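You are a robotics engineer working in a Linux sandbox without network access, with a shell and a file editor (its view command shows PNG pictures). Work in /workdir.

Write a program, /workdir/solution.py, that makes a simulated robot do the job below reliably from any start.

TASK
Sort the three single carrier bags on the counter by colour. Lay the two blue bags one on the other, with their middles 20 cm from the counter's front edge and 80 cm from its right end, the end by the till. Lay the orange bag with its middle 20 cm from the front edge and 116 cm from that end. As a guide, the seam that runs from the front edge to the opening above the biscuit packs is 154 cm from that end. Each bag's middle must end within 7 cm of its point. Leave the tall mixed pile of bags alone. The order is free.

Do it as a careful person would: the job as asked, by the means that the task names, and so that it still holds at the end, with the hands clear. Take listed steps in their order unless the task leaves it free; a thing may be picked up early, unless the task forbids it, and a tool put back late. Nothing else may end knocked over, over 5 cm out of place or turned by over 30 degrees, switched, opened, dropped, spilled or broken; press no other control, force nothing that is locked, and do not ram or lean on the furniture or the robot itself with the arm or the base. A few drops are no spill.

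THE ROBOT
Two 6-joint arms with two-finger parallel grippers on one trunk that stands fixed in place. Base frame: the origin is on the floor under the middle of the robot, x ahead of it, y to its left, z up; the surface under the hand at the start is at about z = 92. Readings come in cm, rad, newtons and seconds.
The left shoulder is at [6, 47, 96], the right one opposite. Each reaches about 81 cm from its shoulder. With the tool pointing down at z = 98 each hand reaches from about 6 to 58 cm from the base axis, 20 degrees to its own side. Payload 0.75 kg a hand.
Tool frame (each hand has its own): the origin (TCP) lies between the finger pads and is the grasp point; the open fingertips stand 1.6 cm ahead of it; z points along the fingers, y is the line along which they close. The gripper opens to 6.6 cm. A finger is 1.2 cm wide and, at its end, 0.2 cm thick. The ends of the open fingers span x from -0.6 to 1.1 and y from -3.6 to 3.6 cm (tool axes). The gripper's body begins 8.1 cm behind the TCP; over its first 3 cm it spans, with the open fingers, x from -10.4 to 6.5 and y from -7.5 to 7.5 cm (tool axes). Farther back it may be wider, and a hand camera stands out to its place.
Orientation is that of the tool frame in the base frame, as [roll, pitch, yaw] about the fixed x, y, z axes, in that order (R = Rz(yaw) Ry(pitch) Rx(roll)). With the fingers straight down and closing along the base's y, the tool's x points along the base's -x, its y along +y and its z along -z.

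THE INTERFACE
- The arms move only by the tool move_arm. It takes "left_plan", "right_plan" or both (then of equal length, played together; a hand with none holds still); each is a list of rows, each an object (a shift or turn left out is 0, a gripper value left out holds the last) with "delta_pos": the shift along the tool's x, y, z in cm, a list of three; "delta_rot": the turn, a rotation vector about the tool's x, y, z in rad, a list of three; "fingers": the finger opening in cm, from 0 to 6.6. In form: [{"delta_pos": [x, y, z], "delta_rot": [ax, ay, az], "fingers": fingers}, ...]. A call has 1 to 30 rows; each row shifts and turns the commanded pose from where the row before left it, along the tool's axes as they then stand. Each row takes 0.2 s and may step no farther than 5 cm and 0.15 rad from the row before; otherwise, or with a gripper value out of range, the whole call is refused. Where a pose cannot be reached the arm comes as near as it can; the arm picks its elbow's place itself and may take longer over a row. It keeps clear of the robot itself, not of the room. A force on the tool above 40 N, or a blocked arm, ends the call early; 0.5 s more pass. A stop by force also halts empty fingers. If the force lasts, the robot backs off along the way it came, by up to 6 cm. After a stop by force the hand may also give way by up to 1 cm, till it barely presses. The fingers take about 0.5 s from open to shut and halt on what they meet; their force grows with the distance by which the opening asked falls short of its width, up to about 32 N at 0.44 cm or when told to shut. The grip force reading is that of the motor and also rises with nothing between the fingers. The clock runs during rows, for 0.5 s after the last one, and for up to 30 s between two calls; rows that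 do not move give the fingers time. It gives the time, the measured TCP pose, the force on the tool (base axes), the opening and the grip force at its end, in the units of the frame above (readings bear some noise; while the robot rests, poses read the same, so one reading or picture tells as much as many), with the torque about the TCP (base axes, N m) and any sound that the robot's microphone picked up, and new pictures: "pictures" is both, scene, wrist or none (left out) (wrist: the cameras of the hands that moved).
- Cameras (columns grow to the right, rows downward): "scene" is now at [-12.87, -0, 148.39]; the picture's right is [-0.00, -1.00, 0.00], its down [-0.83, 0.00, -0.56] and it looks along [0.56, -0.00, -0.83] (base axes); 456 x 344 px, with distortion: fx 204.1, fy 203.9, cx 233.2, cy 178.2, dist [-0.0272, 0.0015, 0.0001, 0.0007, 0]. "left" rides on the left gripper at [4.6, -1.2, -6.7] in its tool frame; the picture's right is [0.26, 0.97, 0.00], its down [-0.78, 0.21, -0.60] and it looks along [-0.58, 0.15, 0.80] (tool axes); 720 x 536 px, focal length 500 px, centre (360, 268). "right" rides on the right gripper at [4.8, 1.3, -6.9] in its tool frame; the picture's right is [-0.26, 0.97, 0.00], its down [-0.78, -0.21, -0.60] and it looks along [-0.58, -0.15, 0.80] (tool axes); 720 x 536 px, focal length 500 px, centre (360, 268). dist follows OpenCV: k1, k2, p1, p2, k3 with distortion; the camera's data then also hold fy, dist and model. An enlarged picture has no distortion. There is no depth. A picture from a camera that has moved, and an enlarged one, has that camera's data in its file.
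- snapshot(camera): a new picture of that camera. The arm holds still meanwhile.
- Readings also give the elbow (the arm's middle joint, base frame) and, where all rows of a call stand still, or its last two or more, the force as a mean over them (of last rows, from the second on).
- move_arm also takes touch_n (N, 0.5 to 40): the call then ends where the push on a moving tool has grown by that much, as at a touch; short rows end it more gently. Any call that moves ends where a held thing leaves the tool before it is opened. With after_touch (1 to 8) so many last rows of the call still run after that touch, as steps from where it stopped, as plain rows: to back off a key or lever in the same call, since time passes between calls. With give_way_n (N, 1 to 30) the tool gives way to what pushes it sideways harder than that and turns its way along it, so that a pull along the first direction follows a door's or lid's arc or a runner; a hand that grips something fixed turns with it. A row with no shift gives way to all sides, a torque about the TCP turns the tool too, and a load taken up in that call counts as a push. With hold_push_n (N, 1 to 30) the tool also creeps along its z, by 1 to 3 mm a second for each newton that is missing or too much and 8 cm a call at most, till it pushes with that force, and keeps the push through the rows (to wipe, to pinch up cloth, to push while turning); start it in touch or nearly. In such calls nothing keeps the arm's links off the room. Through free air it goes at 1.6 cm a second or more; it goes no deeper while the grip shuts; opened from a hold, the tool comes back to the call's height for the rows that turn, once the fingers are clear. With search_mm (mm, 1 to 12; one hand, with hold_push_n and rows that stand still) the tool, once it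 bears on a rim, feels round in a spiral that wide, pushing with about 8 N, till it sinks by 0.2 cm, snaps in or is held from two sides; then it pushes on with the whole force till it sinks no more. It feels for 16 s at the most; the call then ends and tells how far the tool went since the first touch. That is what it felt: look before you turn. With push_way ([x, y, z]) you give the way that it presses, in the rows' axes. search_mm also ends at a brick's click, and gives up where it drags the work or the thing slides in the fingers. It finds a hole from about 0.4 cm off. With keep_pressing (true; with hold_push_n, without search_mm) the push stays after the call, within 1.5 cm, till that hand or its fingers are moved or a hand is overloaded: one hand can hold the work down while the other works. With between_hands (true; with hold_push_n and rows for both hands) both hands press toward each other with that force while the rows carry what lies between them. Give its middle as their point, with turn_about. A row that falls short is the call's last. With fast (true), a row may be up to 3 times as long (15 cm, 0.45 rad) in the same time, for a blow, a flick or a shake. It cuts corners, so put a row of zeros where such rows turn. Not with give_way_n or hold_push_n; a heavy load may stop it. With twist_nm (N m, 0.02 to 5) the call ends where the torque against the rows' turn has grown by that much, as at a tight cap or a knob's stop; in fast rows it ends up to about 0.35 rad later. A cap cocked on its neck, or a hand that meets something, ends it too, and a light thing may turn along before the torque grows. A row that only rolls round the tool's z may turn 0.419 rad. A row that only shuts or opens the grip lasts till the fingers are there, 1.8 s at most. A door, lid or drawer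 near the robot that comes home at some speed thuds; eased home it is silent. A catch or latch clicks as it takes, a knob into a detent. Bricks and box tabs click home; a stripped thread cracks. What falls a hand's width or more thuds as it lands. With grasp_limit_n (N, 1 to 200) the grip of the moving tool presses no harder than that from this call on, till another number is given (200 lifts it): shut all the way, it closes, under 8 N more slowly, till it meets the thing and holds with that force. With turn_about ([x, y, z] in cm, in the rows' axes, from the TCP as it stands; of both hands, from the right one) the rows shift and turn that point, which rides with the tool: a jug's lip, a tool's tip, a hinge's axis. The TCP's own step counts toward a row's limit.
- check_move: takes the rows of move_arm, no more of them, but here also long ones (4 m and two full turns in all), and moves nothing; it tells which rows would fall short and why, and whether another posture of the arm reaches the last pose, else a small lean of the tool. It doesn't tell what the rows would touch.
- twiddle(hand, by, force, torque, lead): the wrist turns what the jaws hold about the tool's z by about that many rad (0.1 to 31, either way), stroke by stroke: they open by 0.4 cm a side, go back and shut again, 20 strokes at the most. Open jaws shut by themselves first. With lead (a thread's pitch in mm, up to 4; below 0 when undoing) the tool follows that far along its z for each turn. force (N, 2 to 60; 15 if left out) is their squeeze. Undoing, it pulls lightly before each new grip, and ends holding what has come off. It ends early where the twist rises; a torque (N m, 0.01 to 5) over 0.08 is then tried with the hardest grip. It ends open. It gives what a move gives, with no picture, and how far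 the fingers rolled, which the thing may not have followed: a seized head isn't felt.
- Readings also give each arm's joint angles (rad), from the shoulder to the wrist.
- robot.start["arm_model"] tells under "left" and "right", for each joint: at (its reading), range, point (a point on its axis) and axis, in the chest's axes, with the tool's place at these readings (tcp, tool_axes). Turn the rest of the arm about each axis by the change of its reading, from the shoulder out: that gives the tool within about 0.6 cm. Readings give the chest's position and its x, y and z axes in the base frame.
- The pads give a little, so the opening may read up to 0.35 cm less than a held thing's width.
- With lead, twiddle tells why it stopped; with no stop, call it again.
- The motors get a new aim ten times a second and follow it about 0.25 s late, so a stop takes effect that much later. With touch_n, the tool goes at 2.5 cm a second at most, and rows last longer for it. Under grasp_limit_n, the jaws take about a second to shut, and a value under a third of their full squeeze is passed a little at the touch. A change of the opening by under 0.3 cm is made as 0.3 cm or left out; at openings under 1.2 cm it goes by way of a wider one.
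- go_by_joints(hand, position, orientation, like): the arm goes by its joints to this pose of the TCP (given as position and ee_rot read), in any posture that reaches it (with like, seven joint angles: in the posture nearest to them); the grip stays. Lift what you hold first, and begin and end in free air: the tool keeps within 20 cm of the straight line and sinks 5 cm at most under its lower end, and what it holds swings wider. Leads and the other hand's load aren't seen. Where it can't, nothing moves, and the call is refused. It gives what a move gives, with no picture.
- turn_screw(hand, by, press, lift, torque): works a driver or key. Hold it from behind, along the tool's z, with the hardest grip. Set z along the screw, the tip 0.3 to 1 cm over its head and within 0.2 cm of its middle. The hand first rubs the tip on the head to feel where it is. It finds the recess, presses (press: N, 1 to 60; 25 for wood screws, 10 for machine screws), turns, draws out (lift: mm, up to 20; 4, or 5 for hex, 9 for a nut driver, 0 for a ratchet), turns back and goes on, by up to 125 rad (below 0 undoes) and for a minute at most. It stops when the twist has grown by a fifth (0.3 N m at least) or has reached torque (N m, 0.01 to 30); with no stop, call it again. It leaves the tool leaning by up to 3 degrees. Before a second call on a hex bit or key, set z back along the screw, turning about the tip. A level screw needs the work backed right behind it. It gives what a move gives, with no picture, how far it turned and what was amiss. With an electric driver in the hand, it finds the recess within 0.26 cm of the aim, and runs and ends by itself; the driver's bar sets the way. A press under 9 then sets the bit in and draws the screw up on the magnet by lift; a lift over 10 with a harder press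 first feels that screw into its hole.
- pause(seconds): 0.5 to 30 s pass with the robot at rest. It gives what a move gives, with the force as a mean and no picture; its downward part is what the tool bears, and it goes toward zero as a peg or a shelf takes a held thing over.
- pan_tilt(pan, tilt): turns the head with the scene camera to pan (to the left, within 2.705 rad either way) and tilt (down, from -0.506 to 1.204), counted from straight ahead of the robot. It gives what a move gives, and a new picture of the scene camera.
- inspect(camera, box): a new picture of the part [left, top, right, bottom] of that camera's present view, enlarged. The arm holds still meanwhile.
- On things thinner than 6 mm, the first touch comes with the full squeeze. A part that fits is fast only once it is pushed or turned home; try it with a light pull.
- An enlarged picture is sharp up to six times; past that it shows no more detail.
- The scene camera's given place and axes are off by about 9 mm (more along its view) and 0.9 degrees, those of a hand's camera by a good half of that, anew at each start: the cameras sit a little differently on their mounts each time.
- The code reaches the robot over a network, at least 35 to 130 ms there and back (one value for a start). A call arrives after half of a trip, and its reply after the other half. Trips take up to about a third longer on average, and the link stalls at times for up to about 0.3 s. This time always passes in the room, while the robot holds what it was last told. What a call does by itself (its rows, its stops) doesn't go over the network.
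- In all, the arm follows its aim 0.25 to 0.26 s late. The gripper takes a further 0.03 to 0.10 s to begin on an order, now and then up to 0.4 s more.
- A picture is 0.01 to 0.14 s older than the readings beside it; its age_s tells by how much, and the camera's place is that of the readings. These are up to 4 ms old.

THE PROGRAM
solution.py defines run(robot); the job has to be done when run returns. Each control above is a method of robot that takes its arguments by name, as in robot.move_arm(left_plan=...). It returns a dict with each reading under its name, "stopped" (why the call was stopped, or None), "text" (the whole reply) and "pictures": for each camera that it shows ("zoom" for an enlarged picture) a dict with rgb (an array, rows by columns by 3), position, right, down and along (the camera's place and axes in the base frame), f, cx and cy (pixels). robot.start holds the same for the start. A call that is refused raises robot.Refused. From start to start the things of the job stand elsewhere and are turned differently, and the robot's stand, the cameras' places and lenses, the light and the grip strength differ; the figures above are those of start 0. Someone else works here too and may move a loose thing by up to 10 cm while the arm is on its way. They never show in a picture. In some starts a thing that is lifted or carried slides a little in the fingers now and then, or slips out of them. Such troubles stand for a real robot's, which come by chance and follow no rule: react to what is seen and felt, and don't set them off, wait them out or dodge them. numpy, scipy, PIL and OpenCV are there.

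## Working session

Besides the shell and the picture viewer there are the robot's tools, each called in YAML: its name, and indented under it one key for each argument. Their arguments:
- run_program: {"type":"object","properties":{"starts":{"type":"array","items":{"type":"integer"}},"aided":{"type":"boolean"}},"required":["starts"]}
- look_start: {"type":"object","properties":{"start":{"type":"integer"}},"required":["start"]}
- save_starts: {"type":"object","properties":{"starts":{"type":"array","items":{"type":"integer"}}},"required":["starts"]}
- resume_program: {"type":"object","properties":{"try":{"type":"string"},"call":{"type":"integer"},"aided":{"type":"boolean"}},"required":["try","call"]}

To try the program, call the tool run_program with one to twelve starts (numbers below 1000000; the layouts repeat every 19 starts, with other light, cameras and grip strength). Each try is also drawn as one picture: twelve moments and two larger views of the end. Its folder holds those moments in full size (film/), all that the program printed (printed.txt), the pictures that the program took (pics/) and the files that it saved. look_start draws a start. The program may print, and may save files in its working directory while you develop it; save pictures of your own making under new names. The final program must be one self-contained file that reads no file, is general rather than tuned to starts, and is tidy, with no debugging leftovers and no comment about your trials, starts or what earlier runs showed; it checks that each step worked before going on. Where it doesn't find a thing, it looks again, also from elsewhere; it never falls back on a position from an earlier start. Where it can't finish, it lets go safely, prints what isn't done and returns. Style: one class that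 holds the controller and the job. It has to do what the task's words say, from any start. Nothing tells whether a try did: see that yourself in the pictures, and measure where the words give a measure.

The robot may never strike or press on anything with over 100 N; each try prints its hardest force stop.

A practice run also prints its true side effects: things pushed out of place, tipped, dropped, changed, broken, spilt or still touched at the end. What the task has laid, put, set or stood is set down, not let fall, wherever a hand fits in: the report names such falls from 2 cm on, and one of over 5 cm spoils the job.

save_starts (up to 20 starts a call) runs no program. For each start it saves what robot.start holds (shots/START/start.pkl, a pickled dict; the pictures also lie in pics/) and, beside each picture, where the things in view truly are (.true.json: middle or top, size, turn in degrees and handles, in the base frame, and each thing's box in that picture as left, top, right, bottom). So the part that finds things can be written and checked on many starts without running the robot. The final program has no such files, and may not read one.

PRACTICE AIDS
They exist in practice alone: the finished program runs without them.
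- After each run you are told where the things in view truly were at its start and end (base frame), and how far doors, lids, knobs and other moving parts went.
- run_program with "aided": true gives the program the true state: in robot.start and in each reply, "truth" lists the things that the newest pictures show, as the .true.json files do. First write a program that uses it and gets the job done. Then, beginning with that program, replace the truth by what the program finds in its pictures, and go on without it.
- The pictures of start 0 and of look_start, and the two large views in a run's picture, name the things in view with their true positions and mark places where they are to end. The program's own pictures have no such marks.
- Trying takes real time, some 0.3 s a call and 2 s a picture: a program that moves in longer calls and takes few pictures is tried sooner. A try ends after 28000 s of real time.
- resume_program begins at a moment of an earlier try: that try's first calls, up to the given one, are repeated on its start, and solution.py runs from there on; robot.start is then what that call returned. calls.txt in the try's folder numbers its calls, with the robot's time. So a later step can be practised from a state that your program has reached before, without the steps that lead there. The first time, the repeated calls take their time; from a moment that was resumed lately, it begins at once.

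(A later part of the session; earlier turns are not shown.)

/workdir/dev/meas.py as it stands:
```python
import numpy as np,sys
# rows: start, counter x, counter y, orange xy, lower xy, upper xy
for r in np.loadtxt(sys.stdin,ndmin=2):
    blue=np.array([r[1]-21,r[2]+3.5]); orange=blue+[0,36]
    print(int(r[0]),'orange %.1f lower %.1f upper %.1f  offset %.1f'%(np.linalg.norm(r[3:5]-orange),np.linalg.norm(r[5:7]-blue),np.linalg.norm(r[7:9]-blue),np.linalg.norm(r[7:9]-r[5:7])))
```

View /workdir/runs/042_start334/film.png

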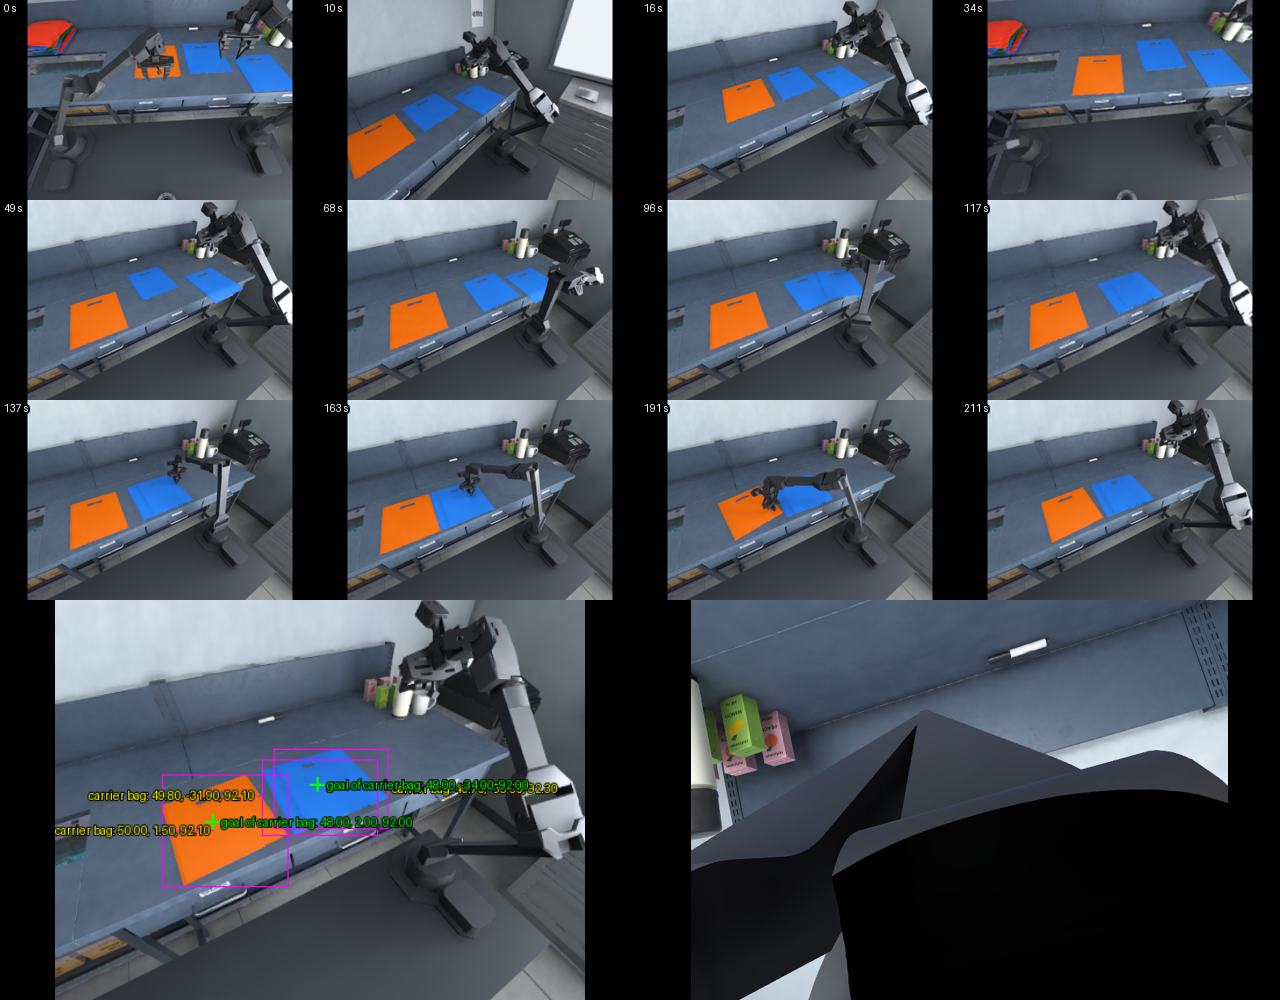

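run_program:
  starts: [335,336,337,338,339,340,341,342,343,344,345,346]

```text
start 335: the program ran to its end; ended at 186 s after 97 calls; force stops 0; side effects: none; picture: runs/043_start335/film.png
truly, at the start (base frame, cm): carrier bag middle [63.0, 1.0, 92.1], its own corners [[44.4, 15.7, 92.1], [44.4, -13.8, 92.1], [78.4, -13.8, 92.1], [78.4, 15.7, 92.1]], 100% lying open; packing counter top [69.0, -37.5, 92.0], turned -90.0 degrees; carrier bag middle [65.0, -34.0, 92.1], its own corners [[46.1, -19.6, 92.1], [46.6, -49.1, 92.1], [80.6, -48.5, 92.1], [80.1, -19.0, 92.1]], 100% lying open; carrier bag middle [48.0, -69.0, 92.1], its own corners [[29.0, -54.8, 92.1], [29.8, -84.3, 92.1], [63.8, -83.3, 92.1], [63.0, -53.8, 92.1]], 100% lying open; stationery drawer middle [39.2, -36.5, 82.8], slid to 0.0 (shut 0.0, open 25.0); spares drawer middle [39.2, 9.0, 82.8], slid to 0.0 (shut 0.0, open 25.0)
truly, at the end (base frame, cm): carrier bag middle [50.1, 1.0, 92.1], its own corners [[31.2, 15.5, 92.1], [31.7, -14.0, 92.1], [65.7, -13.4, 92.1], [65.2, 16.0, 92.1]], 100% lying open; packing counter top [69.0, -37.5, 92.0], turned -90.0 degrees; carrier bag middle [49.2, -31.9, 92.1], its own corners [[30.8, -16.8, 92.1], [30.3, -46.3, 92.1], [64.3, -46.9, 92.1], [64.8, -17.4, 92.1]], 100% lying open; carrier bag middle [49.1, -37.0, 92.3], its own corners [[30.2, -22.6, 92.3], [30.8, -52.0, 92.1], [64.6, -51.6, 92.2], [64.2, -22.1, 92.3]], 100% lying open
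truly, parts that move: stationery drawer slides from 0 (shut) to 250 (open) mm: 0 at the start, 0 to 0 on the way, 0 at the end; spares drawer slides from 0 (shut) to 250 (open) mm: 0 at the start, 0 to 0 on the way, 0 at the end; cleaning drawer slides from 0 (shut) to 250 (open) mm: 0 at the start, 0 to 0 on the way, 0 at the end
Done: the blue bags lie stacked in their place and the orange bag in its own.

start 336: the program ran to its end; ended at 196 s after 104 calls; force stops 0; side effects: none; picture: runs/043_start336/film.png
truly, at the start (base frame, cm): carrier bag middle [63.0, 1.0, 92.1], its own corners [[44.4, 15.7, 92.1], [44.4, -13.8, 92.1], [78.4, -13.8, 92.1], [78.4, 15.7, 92.1]], 100% lying open; packing counter top [69.0, -37.5, 92.0], turned -90.0 degrees; carrier bag middle [65.0, -34.0, 92.1], its own corners [[46.1, -19.6, 92.1], [46.6, -49.1, 92.1], [80.6, -48.5, 92.1], [80.1, -19.0, 92.1]], 100% lying open; carrier bag middle [48.0, -69.0, 92.1], its own corners [[29.0, -54.8, 92.1], [29.8, -84.3, 92.1], [63.8, -83.3, 92.1], [63.0, -53.8, 92.1]], 100% lying open; stationery drawer middle [39.2, -36.5, 82.8], slid to 0.0 (shut 0.0, open 25.0); spares drawer middle [39.2, 9.0, 82.8], slid to 0.0 (shut 0.0, open 25.0)
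truly, at the end (base frame, cm): carrier bag middle [48.6, 1.5, 92.1], its own corners [[29.1, 15.1, 92.1], [31.0, -14.3, 92.1], [64.9, -12.2, 92.1], [63.1, 17.2, 92.1]], 100% lying open; packing counter top [69.0, -37.5, 92.0], turned -90.0 degrees; carrier bag middle [49.1, -33.0, 92.1], its own corners [[30.4, -18.3, 92.1], [30.6, -47.8, 92.1], [64.4, -47.8, 92.1], [64.4, -18.3, 92.1]], 100% lying open; carrier bag middle [48.7, -35.8, 92.3], its own corners [[29.7, -21.6, 92.3], [30.6, -50.9, 92.2], [64.4, -50.1, 92.3], [63.7, -20.6, 92.3]], 100% lying open
truly, parts that move: stationery drawer slides from 0 (shut) to 250 (open) mm: 0 at the start, 0 to 0 on the way, 0 at the end; spares drawer slides from 0 (shut) to 250 (open) mm: 0 at the start, 0 to 0 on the way, 0 at the end; cleaning drawer slides from 0 (shut) to 250 (open) mm: 0 at the start, 0 to 0 on the way, 0 at the end
Done: the blue bags lie stacked in their place and the orange bag in its own.

start 337: the program ran to its end; ended at 182 s after 97 calls; force stops 0; side effects: none; picture: runs/043_start337/film.png
truly, at the start (base frame, cm): carrier bag middle [58.0, 1.0, 92.1], its own corners [[39.4, 15.7, 92.1], [39.4, -13.7, 92.1], [73.4, -13.8, 92.1], [73.4, 15.7, 92.1]], 100% lying open; packing counter top [64.0, -37.5, 92.0], turned -90.0 degrees; carrier bag middle [60.0, -34.0, 92.1], its own corners [[41.1, -19.6, 92.1], [41.7, -49.1, 92.1], [75.6, -48.5, 92.1], [75.1, -19.0, 92.1]], 100% lying open; carrier bag middle [43.0, -69.0, 92.1], its own corners [[24.0, -54.8, 92.1], [24.8, -84.3, 92.1], [58.8, -83.3, 92.1], [58.0, -53.8, 92.1]], 100% lying open; stationery drawer middle [34.2, -36.5, 82.8], slid to 0.0 (shut 0.0, open 25.0)
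truly, at the end (base frame, cm): carrier bag middle [45.7, 1.1, 92.1], its own corners [[26.3, 14.8, 92.1], [28.0, -14.7, 92.1], [61.9, -12.7, 92.1], [60.2, 16.8, 92.1]], 100% lying open; packing counter top [64.0, -37.5, 92.0], turned -90.0 degrees; carrier bag middle [44.3, -33.1, 92.1], its own corners [[25.1, -19.1, 92.1], [26.3, -48.6, 92.1], [60.2, -47.2, 92.1], [59.1, -17.8, 92.1]], 100% lying open; carrier bag middle [44.7, -36.4, 92.3], its own corners [[25.4, -22.6, 92.3], [26.7, -51.8, 92.2], [60.7, -50.5, 92.2], [59.4, -21.0, 92.3]], 100% lying open
truly, parts that move: stationery drawer slides from 0 (shut) to 250 (open) mm: 0 at the start, 0 to 0 on the way, 0 at the end; spares drawer slides from 0 (shut) to 250 (open) mm: 0 at the start, 0 to 0 on the way, 0 at the end; cleaning drawer slides from 0 (shut) to 250 (open) mm: 0 at the start, 0 to 0 on the way, 0 at the end
Done: the blue bags lie stacked in their place and the orange bag in its own.

start 338: the program ran to its end; ended at 191 s after 97 calls; force stops 0; side effects: none; picture: runs/043_start338/film.png
truly, at the start (base frame, cm): carrier bag middle [63.0, 6.0, 92.1], its own corners [[44.4, 20.7, 92.1], [44.4, -8.8, 92.1], [78.4, -8.8, 92.1], [78.4, 20.7, 92.1]], 100% lying open; packing counter top [69.0, -32.5, 92.0], turned -90.0 degrees; carrier bag middle [65.0, -29.0, 92.1], its own corners [[46.1, -14.6, 92.1], [46.6, -44.1, 92.1], [80.6, -43.5, 92.1], [80.1, -14.0, 92.1]], 100% lying open; carrier bag middle [48.0, -64.0, 92.1], its own corners [[29.0, -49.8, 92.1], [29.8, -79.3, 92.1], [63.8, -78.3, 92.1], [63.0, -48.8, 92.1]], 100% lying open; stationery drawer middle [39.2, -31.5, 82.8], slid to 0.0 (shut 0.0, open 25.0); spares drawer middle [39.2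, 14.0, 82.8], slid to 0.0 (shut 0.0, open 25.0)
truly, at the end (base frame, cm): carrier bag middle [49.8, 6.1, 92.1], its own corners [[31.1, 20.7, 92.1], [31.2, -8.8, 92.1], [65.2, -8.5, 92.1], [65.1, 21.0, 92.1]], 100% lying open; packing counter top [69.0, -32.5, 92.0], turned -90.0 degrees; carrier bag middle [49.0, -27.7, 92.1], its own corners [[30.7, -12.6, 92.1], [30.1, -42.1, 92.1], [64.0, -42.8, 92.1], [64.7, -13.3, 92.1]], 100% lying open; carrier bag middle [48.8, -31.1, 92.3], its own corners [[30.1, -16.7, 92.3], [30.3, -45.7, 92.1], [64.2, -45.8, 92.3], [64.1, -16.3, 92.3]], 100% lying open
truly, parts that move: stationery drawer slides from 0 (shut) to 250 (open) mm: 0 at the start, 0 to 0 on the way, 0 at the end; spares drawer slides from 0 (shut) to 250 (open) mm: 0 at the start, 0 to 0 on the way, 0 at the end; cleaning drawer slides from 0 (shut) to 250 (open) mm: 0 at the start, 0 to 0 on the way, 0 at the end
Done: the blue bags lie stacked in their place and the orange bag in its own.

start 339: the program ran to its end; ended at 181 s after 97 calls; force stops 0; side effects: none; picture: runs/043_start339/film.png
truly, at the start (base frame, cm): carrier bag middle [58.0, 1.0, 92.1], its own corners [[39.4, 15.7, 92.1], [39.4, -13.7, 92.1], [73.4, -13.8, 92.1], [73.4, 15.7, 92.1]], 100% lying open; packing counter top [64.0, -37.5, 92.0], turned -90.0 degrees; carrier bag middle [60.0, -34.0, 92.1], its own corners [[41.1, -19.6, 92.1], [41.7, -49.1, 92.1], [75.6, -48.5, 92.1], [75.1, -19.0, 92.1]], 100% lying open; carrier bag middle [43.0, -69.0, 92.1], its own corners [[24.0, -54.8, 92.1], [24.8, -84.3, 92.1], [58.8, -83.3, 92.1], [58.0, -53.8, 92.1]], 100% lying open; stationery drawer middle [34.2, -36.5, 82.8], slid to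 0.0 (shut 0.0, open 25.0); spares drawer middle [34.2, 9.0, 82.8], slid to 0.0 (shut 0.0, open 25.0)
truly, at the end (base frame, cm): carrier bag middle [44.6, 1.3, 92.1], its own corners [[26.0, 16.1, 92.1], [25.9, -13.4, 92.1], [59.9, -13.4, 92.1], [60.0, 16.1, 92.1]], 100% lying open; packing counter top [64.0, -37.5, 92.0], turned -90.0 degrees; carrier bag middle [44.5, -31.8, 92.1], its own corners [[26.6, -16.2, 92.1], [25.2, -45.7, 92.1], [59.2, -47.3, 92.1], [60.6, -17.8, 92.1]], 100% lying open; carrier bag middle [43.7, -36.5, 92.3], its own corners [[25.3, -21.5, 92.3], [24.8, -50.9, 92.1], [58.8, -51.5, 92.2], [59.3, -22.1, 92.3]], 100% lying open
truly, parts that move: stationery drawer slides from 0 (shut) to 250 (open) mm: 0 at the start, 0 to 0 on the way, 0 at the end; spares drawer slides from 0 (shut) to 250 (open) mm: 0 at the start, 0 to 0 on the way, 0 at the end; cleaning drawer slides from 0 (shut) to 250 (open) mm: 0 at the start, 0 to 0 on the way, 0 at the end
Done: the blue bags lie stacked in their place and the orange bag in its own.

start 340: the program ran to its end; ended at 187 s after 97 calls; force stops 0; side effects: none; picture: runs/043_start340/film.png
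truly, at the start (base frame, cm): carrier bag middle [58.0, -4.0, 92.1], its own corners [[39.4, 10.7, 92.1], [39.4, -18.7, 92.1], [73.4, -18.8, 92.1], [73.4, 10.7, 92.1]], 100% lying open; packing counter top [64.0, -42.5, 92.0], turned -90.0 degrees; carrier bag middle [60.0, -39.0, 92.1], its own corners [[41.1, -24.6, 92.1], [41.7, -54.1, 92.1], [75.6, -53.5, 92.1], [75.1, -24.0, 92.1]], 100% lying open; carrier bag middle [43.0, -74.0, 92.1], its own corners [[24.0, -59.8, 92.1], [24.8, -89.3, 92.1], [58.8, -88.3, 92.1], [58.0, -58.8, 92.1]], 100% lying open; stationery drawer middle [34.2, -41.5, 82.8], slid to 0.0 (shut 0.0, open 25.0)
truly, at the end (base frame, cm): carrier bag middle [45.5, -4.0, 92.1], its own corners [[25.9, 9.5, 92.1], [27.9, -19.9, 92.1], [61.8, -17.7, 92.1], [59.9, 11.7, 92.1]], 100% lying open; packing counter top [64.0, -42.5, 92.0], turned -90.0 degrees; carrier bag middle [44.1, -37.0, 92.1], its own corners [[24.4, -23.8, 92.1], [26.8, -53.2, 92.1], [60.7, -50.4, 92.1], [58.2, -21.2, 92.1]], 100% lying open; carrier bag middle [45.0, -41.9, 92.3], its own corners [[25.4, -28.6, 92.3], [27.3, -57.5, 92.1], [61.2, -55.6, 92.1], [59.4, -26.2, 92.3]], 100% lying open
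truly, parts that move: stationery drawer slides from 0 (shut) to 250 (open) mm: 0 at the start, 0 to 0 on the way, 0 at the end; spares drawer slides from 0 (shut) to 250 (open) mm: 0 at the start, 0 to 0 on the way, 0 at the end; cleaning drawer slides from 0 (shut) to 250 (open) mm: 0 at the start, 0 to 0 on the way, 0 at the end
Done: the blue bags lie stacked in their place and the orange bag in its own.

start 341: the program ran to its end; ended at 185 s after 97 calls; force stops 0; side effects: none; picture: runs/043_start341/film.png
truly, at the start (base frame, cm): carrier bag middle [58.0, 1.0, 92.1], its own corners [[39.4, 15.7, 92.1], [39.4, -13.8, 92.1], [73.4, -13.8, 92.1], [73.4, 15.7, 92.1]], 100% lying open; packing counter top [64.0, -37.5, 92.0], turned -90.0 degrees; carrier bag middle [60.0, -34.0, 92.1], its own corners [[41.1, -19.6, 92.1], [41.6, -49.1, 92.1], [75.6, -48.5, 92.1], [75.1, -19.0, 92.1]], 100% lying open; carrier bag middle [43.0, -69.0, 92.1], its own corners [[24.0, -54.8, 92.1], [24.8, -84.3, 92.1], [58.8, -83.3, 92.1], [58.0, -53.8, 92.1]], 100% lying open; spares drawer middle [34.2, 9.0, 82.8], slid to 0.0 (shut 0.0, open 25.0); stationery drawer middle [34.2, -36.5, 82.8], slid to 0.0 (shut 0.0, open 25.0)
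truly, at the end (base frame, cm): carrier bag middle [44.5, 1.1, 92.1], its own corners [[26.6, 16.7, 92.1], [25.3, -12.8, 92.1], [59.2, -14.3, 92.1], [60.6, 15.2, 92.1]], 100% lying open; packing counter top [64.0, -37.5, 92.0], turned -90.0 degrees; carrier bag middle [44.7, -33.1, 92.1], its own corners [[27.3, -17.0, 92.1], [25.0, -46.3, 92.1], [58.9, -49.0, 92.1], [61.2, -19.6, 92.1]], 100% lying open; carrier bag middle [43.7, -37.1, 92.3], its own corners [[25.5, -22.1, 92.3], [24.8, -51.2, 92.1], [58.7, -52.3, 92.2], [59.5, -22.8, 92.3]], 100% lying open
truly, parts that move: spares drawer slides from 0 (shut) to 250 (open) mm: 0 at the start, 0 to 0 on the way, 0 at the end; stationery drawer slides from 0 (shut) to 250 (open) mm: 0 at the start, 0 to 0 on the way, 0 at the end; cleaning drawer slides from 0 (shut) to 250 (open) mm: 0 at the start, 0 to 0 on the way, 0 at the end
Done: the blue bags lie stacked in their place and the orange bag in its own.

start 342: the program ran to its end; ended at 196 s after 104 calls; force stops 0; side effects: none; picture: runs/043_start342/film.png
truly, at the start (base frame, cm): carrier bag middle [58.0, 6.0, 92.1], its own corners [[39.4, 20.7, 92.1], [39.4, -8.7, 92.1], [73.4, -8.8, 92.1], [73.4, 20.7, 92.1]], 100% lying open; packing counter top [64.0, -32.5, 92.0], turned -90.0 degrees; carrier bag middle [60.0, -29.0, 92.1], its own corners [[41.1, -14.6, 92.1], [41.7, -44.1, 92.1], [75.6, -43.5, 92.1], [75.1, -14.0, 92.1]], 100% lying open; carrier bag middle [43.0, -64.0, 92.1], its own corners [[24.0, -49.8, 92.1], [24.8, -79.3, 92.1], [58.8, -78.3, 92.1], [58.0, -48.8, 92.1]], 100% lying open; stationery drawer middle [34.2, -31.5, 82.8], slid to 0.0 (shut 0.0, open 25.0); spares drawer middle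 [34.2, 14.0, 82.8], slid to 0.0 (shut 0.0, open 25.0)
truly, at the end (base frame, cm): carrier bag middle [44.6, 6.6, 92.1], its own corners [[24.9, 19.9, 92.1], [27.1, -9.5, 92.1], [61.0, -7.0, 92.1], [58.8, 22.4, 92.1]], 100% lying open; packing counter top [64.0, -32.5, 92.0], turned -90.0 degrees; carrier bag middle [44.4, -27.1, 92.1], its own corners [[26.1, -11.9, 92.1], [25.4, -41.4, 92.1], [59.4, -42.2, 92.1], [60.1, -12.7, 92.1]], 100% lying open; carrier bag middle [44.0, -31.8, 92.3], its own corners [[25.4, -17.1, 92.3], [25.5, -46.6, 92.1], [59.4, -46.5, 92.2], [59.4, -17.0, 92.3]], 100% lying open
truly, parts that move: stationery drawer slides from 0 (shut) to 250 (open) mm: 0 at the start, 0 to 0 on the way, 0 at the end; spares drawer slides from 0 (shut) to 250 (open) mm: 0 at the start, 0 to 0 on the way, 0 at the end; cleaning drawer slides from 0 (shut) to 250 (open) mm: 0 at the start, 0 to 0 on the way, 0 at the end
Done: the blue bags lie stacked in their place and the orange bag in its own.

start 343: the program ran to its end; ended at 184 s after 97 calls; force stops 0; side effects: none; picture: runs/043_start343/film.png
truly, at the start (base frame, cm): carrier bag middle [58.0, 1.0, 92.1], its own corners [[39.4, 15.7, 92.1], [39.4, -13.7, 92.1], [73.4, -13.8, 92.1], [73.4, 15.7, 92.1]], 100% lying open; packing counter top [64.0, -37.5, 92.0], turned -90.0 degrees; carrier bag middle [60.0, -34.0, 92.1], its own corners [[41.1, -19.6, 92.1], [41.7, -49.1, 92.1], [75.6, -48.5, 92.1], [75.1, -19.0, 92.1]], 100% lying open; carrier bag middle [43.0, -69.0, 92.1], its own corners [[24.0, -54.8, 92.1], [24.8, -84.3, 92.1], [58.8, -83.3, 92.1], [58.0, -53.8, 92.1]], 100% lying open; spares drawer middle [34.2, 9.0, 82.8], slid to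 0.0 (shut 0.0, open 25.0); stationery drawer middle [34.2, -36.5, 82.8], slid to 0.0 (shut 0.0, open 25.0)
truly, at the end (base frame, cm): carrier bag middle [44.3, 1.1, 92.1], its own corners [[26.1, 16.4, 92.1], [25.3, -13.1, 92.1], [59.3, -14.0, 92.1], [60.1, 15.4, 92.1]], 100% lying open; packing counter top [64.0, -37.5, 92.0], turned -90.0 degrees; carrier bag middle [44.3, -32.0, 92.1], its own corners [[25.2, -17.8, 92.1], [26.1, -47.3, 92.1], [60.1, -46.2, 92.1], [59.2, -16.8, 92.1]], 100% lying open; carrier bag middle [44.8, -37.0, 92.3], its own corners [[25.8, -22.8, 92.3], [26.7, -52.2, 92.1], [60.6, -51.3, 92.1], [59.8, -21.8, 92.3]], 100% lying open
truly, parts that move: spares drawer slides from 0 (shut) to 250 (open) mm: 0 at the start, 0 to 0 on the way, 0 at the end; stationery drawer slides from 0 (shut) to 250 (open) mm: 0 at the start, 0 to 0 on the way, 0 at the end; cleaning drawer slides from 0 (shut) to 250 (open) mm: 0 at the start, 0 to 0 on the way, 0 at the end
Done: the blue bags lie stacked in their place and the orange bag in its own.

start 344: the program ran to its end; ended at 216 s after 111 calls; force stops 0; side effects: none; picture: runs/043_start344/film.png
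truly, at the start (base frame, cm): carrier bag middle [58.0, 1.0, 92.1], its own corners [[39.4, 15.7, 92.1], [39.4, -13.7, 92.1], [73.4, -13.8, 92.1], [73.4, 15.7, 92.1]], 100% lying open; packing counter top [64.0, -37.5, 92.0], turned -90.0 degrees; carrier bag middle [60.0, -34.0, 92.1], its own corners [[41.1, -19.6, 92.1], [41.7, -49.1, 92.1], [75.6, -48.5, 92.1], [75.1, -19.0, 92.1]], 100% lying open; carrier bag middle [43.0, -69.0, 92.1], its own corners [[24.0, -54.8, 92.1], [24.8, -84.3, 92.1], [58.8, -83.3, 92.1], [58.0, -53.8, 92.1]], 100% lying open; stationery drawer middle [34.2, -36.5, 82.8], slid to 0.0 (shut 0.0, open 25.0); spares drawer middle [34.2, 9.0, 82.8], slid to 0.0 (shut 0.0, open 25.0)
truly, at the end (base frame, cm): carrier bag middle [45.4, 0.8, 92.1], its own corners [[25.7, 14.2, 92.1], [27.9, -15.2, 92.1], [61.8, -12.8, 92.1], [59.6, 16.6, 92.1]], 100% lying open; packing counter top [64.0, -37.5, 92.0], turned -90.0 degrees; carrier bag middle [44.7, -32.6, 92.1], its own corners [[26.0, -18.0, 92.1], [26.2, -47.5, 92.1], [60.2, -47.2, 92.1], [60.0, -17.7, 92.1]], 100% lying open; carrier bag middle [44.6, -37.3, 92.3], its own corners [[25.1, -23.7, 92.3], [26.9, -53.0, 92.1], [60.7, -51.2, 92.2], [59.1, -21.7, 92.3]], 100% lying open
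truly, parts that move: stationery drawer slides from 0 (shut) to 250 (open) mm: 0 at the start, 0 to 0 on the way, 0 at the end; spares drawer slides from 0 (shut) to 250 (open) mm: 0 at the start, 0 to 0 on the way, 0 at the end; cleaning drawer slides from 0 (shut) to 250 (open) mm: 0 at the start, 0 to 0 on the way, 0 at the end
Done: the blue bags lie stacked in their place and the orange bag in its own.

start 345: the program ran to its end; ended at 182 s after 97 calls; force stops 0; side effects: none; picture: runs/043_start345/film.png
truly, at the start (base frame, cm): carrier bag middle [58.0, 1.0, 92.1], its own corners [[39.4, 15.7, 92.1], [39.4, -13.8, 92.1], [73.4, -13.8, 92.1], [73.4, 15.7, 92.1]], 100% lying open; packing counter top [64.0, -37.5, 92.0], turned -90.0 degrees; carrier bag middle [60.0, -34.0, 92.1], its own corners [[41.1, -19.6, 92.1], [41.6, -49.1, 92.1], [75.6, -48.5, 92.1], [75.1, -19.0, 92.1]], 100% lying open; carrier bag middle [43.0, -69.0, 92.1], its own corners [[24.0, -54.8, 92.1], [24.8, -84.3, 92.1], [58.8, -83.3, 92.1], [58.0, -53.8, 92.1]], 100% lying open; spares drawer middle [34.2, 9.0, 82.8], slid to 0.0 (shut 0.0, open 25.0); stationery drawer middle [34.2, -36.5, 82.8], slid to 0.0 (shut 0.0, open 25.0)
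truly, at the end (base frame, cm): carrier bag middle [45.4, 1.2, 92.1], its own corners [[25.8, 14.7, 92.1], [27.8, -14.8, 92.1], [61.7, -12.5, 92.1], [59.8, 17.0, 92.1]], 100% lying open; packing counter top [64.0, -37.5, 92.0], turned -90.0 degrees; carrier bag middle [44.5, -33.3, 92.1], its own corners [[25.7, -18.8, 92.1], [26.2, -48.3, 92.1], [59.9, -48.0, 92.1], [59.7, -18.5, 92.1]], 100% lying open; carrier bag middle [44.3, -35.4, 92.3], its own corners [[25.5, -20.9, 92.3], [25.9, -50.3, 92.3], [59.9, -50.0, 92.3], [59.5, -20.5, 92.3]], 100% lying open
truly, parts that move: spares drawer slides from 0 (shut) to 250 (open) mm: 0 at the start, 0 to 0 on the way, 0 at the end; stationery drawer slides from 0 (shut) to 250 (open) mm: 0 at the start, 0 to 0 on the way, 0 at the end; cleaning drawer slides from 0 (shut) to 250 (open) mm: 0 at the start, 0 to 0 on the way, 0 at the end
Done: the blue bags lie stacked in their place and the orange bag in its own.

start 346: the program ran to its end; ended at 187 s after 98 calls; force stops 0; side effects: none; picture: runs/043_start346/film.png
truly, at the start (base frame, cm): carrier bag middle [58.0, -4.0, 92.1], its own corners [[39.4, 10.7, 92.1], [39.4, -18.8, 92.1], [73.4, -18.8, 92.1], [73.4, 10.7, 92.1]], 100% lying open; packing counter top [64.0, -42.5, 92.0], turned -90.0 degrees; carrier bag middle [60.0, -39.0, 92.1], its own corners [[41.1, -24.6, 92.1], [41.6, -54.1, 92.1], [75.6, -53.5, 92.1], [75.1, -24.0, 92.1]], 100% lying open; carrier bag middle [43.0, -74.0, 92.1], its own corners [[24.0, -59.8, 92.1], [24.8, -89.3, 92.1], [58.8, -88.3, 92.1], [58.0, -58.8, 92.1]], 100% lying open; stationery drawer middle [34.2, -41.5, 82.8], slid to 0.0 (shut 0.0, open 25.0)
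truly, at the end (base frame, cm): carrier bag middle [44.9, -4.4, 92.1], its own corners [[26.1, 10.1, 92.1], [26.5, -19.4, 92.1], [60.5, -18.9, 92.1], [60.1, 10.6, 92.1]], 100% lying open; packing counter top [64.0, -42.5, 92.0], turned -90.0 degrees; carrier bag middle [43.7, -37.5, 92.1], its own corners [[23.6, -24.8, 92.1], [26.8, -54.2, 92.1], [60.6, -50.6, 92.1], [57.4, -21.3, 92.1]], 100% lying open; carrier bag middle [44.9, -42.3, 92.3], its own corners [[25.3, -28.9, 92.3], [27.3, -58.1, 92.1], [61.0, -55.8, 92.1], [59.2, -26.6, 92.3]], 100% lying open
truly, parts that move: stationery drawer slides from 0 (shut) to 250 (open) mm: 0 at the start, 0 to 0 on the way, 0 at the end; spares drawer slides from 0 (shut) to 250 (open) mm: 0 at the start, 0 to 0 on the way, 0 at the end; cleaning drawer slides from 0 (shut) to 250 (open) mm: 0 at the start, 0 to 0 on the way, 0 at the end
Done: the blue bags lie stacked in their place and the orange bag in its own.
```

```bash
cd /workdir; python dev/meas.py <<'EOF'
335 69 -37.5 50.1 1.0 49.2 -31.9 49.1 -37.0
336 69 -37.5 48.6 1.5 49.1 -33.0 48.7 -35.8
337 64 -37.5 45.7 1.1 44.3 -33.1 44.7 -36.4
338 69 -32.5 49.8 6.1 49.0 -27.7 48.8 -31.1
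339 64 -37.5 44.6 1.3 44.5 -31.8 43.7 -36.5
340 64 -42.5 45.5 -4.0 44.1 -37.0 45.0 -41.9
341 64 -37.5 44.5 1.1 44.7 -33.1 43.7 -37.1
342 64 -32.5 44.6 6.6 44.4 -27.1 44.0 -31.8
343 64 -37.5 44.3 1.1 44.3 -32.0 44.8 -37.0
344 64 -37.5 45.4 0.8 44.7 -32.6 44.6 -37.3
345 64 -37.5 45.4 1.2 44.5 -33.3 44.3 -35.4
346 64 -42.5 44.9 -4.4 43.7 -37.5 44.9 -42.3
EOF
cmp solution.py runs/043_start346/solution.py && echo "final file = tested file"; grep -c "^class " solution.py
```

```text
335 orange 2.3 lower 2.4 upper 3.2  offset 5.1
336 orange 0.8 lower 1.5 upper 1.9  offset 2.8
337 orange 2.8 lower 1.6 upper 2.9  offset 3.3
338 orange 2.0 lower 1.6 upper 2.2  offset 3.4
339 orange 1.7 lower 2.7 upper 2.6  offset 4.8
340 orange 2.7 lower 2.3 upper 3.5  offset 5.0
341 orange 1.7 lower 1.9 upper 3.2  offset 4.1
342 orange 1.6 lower 2.4 upper 3.0  offset 4.7
343 orange 1.6 lower 2.4 upper 3.5  offset 5.0
344 orange 2.7 lower 2.2 upper 3.7  offset 4.7
345 orange 2.5 lower 1.7 upper 1.9  offset 2.1
346 orange 2.4 lower 1.7 upper 3.8  offset 4.9
final file = tested file
1
```

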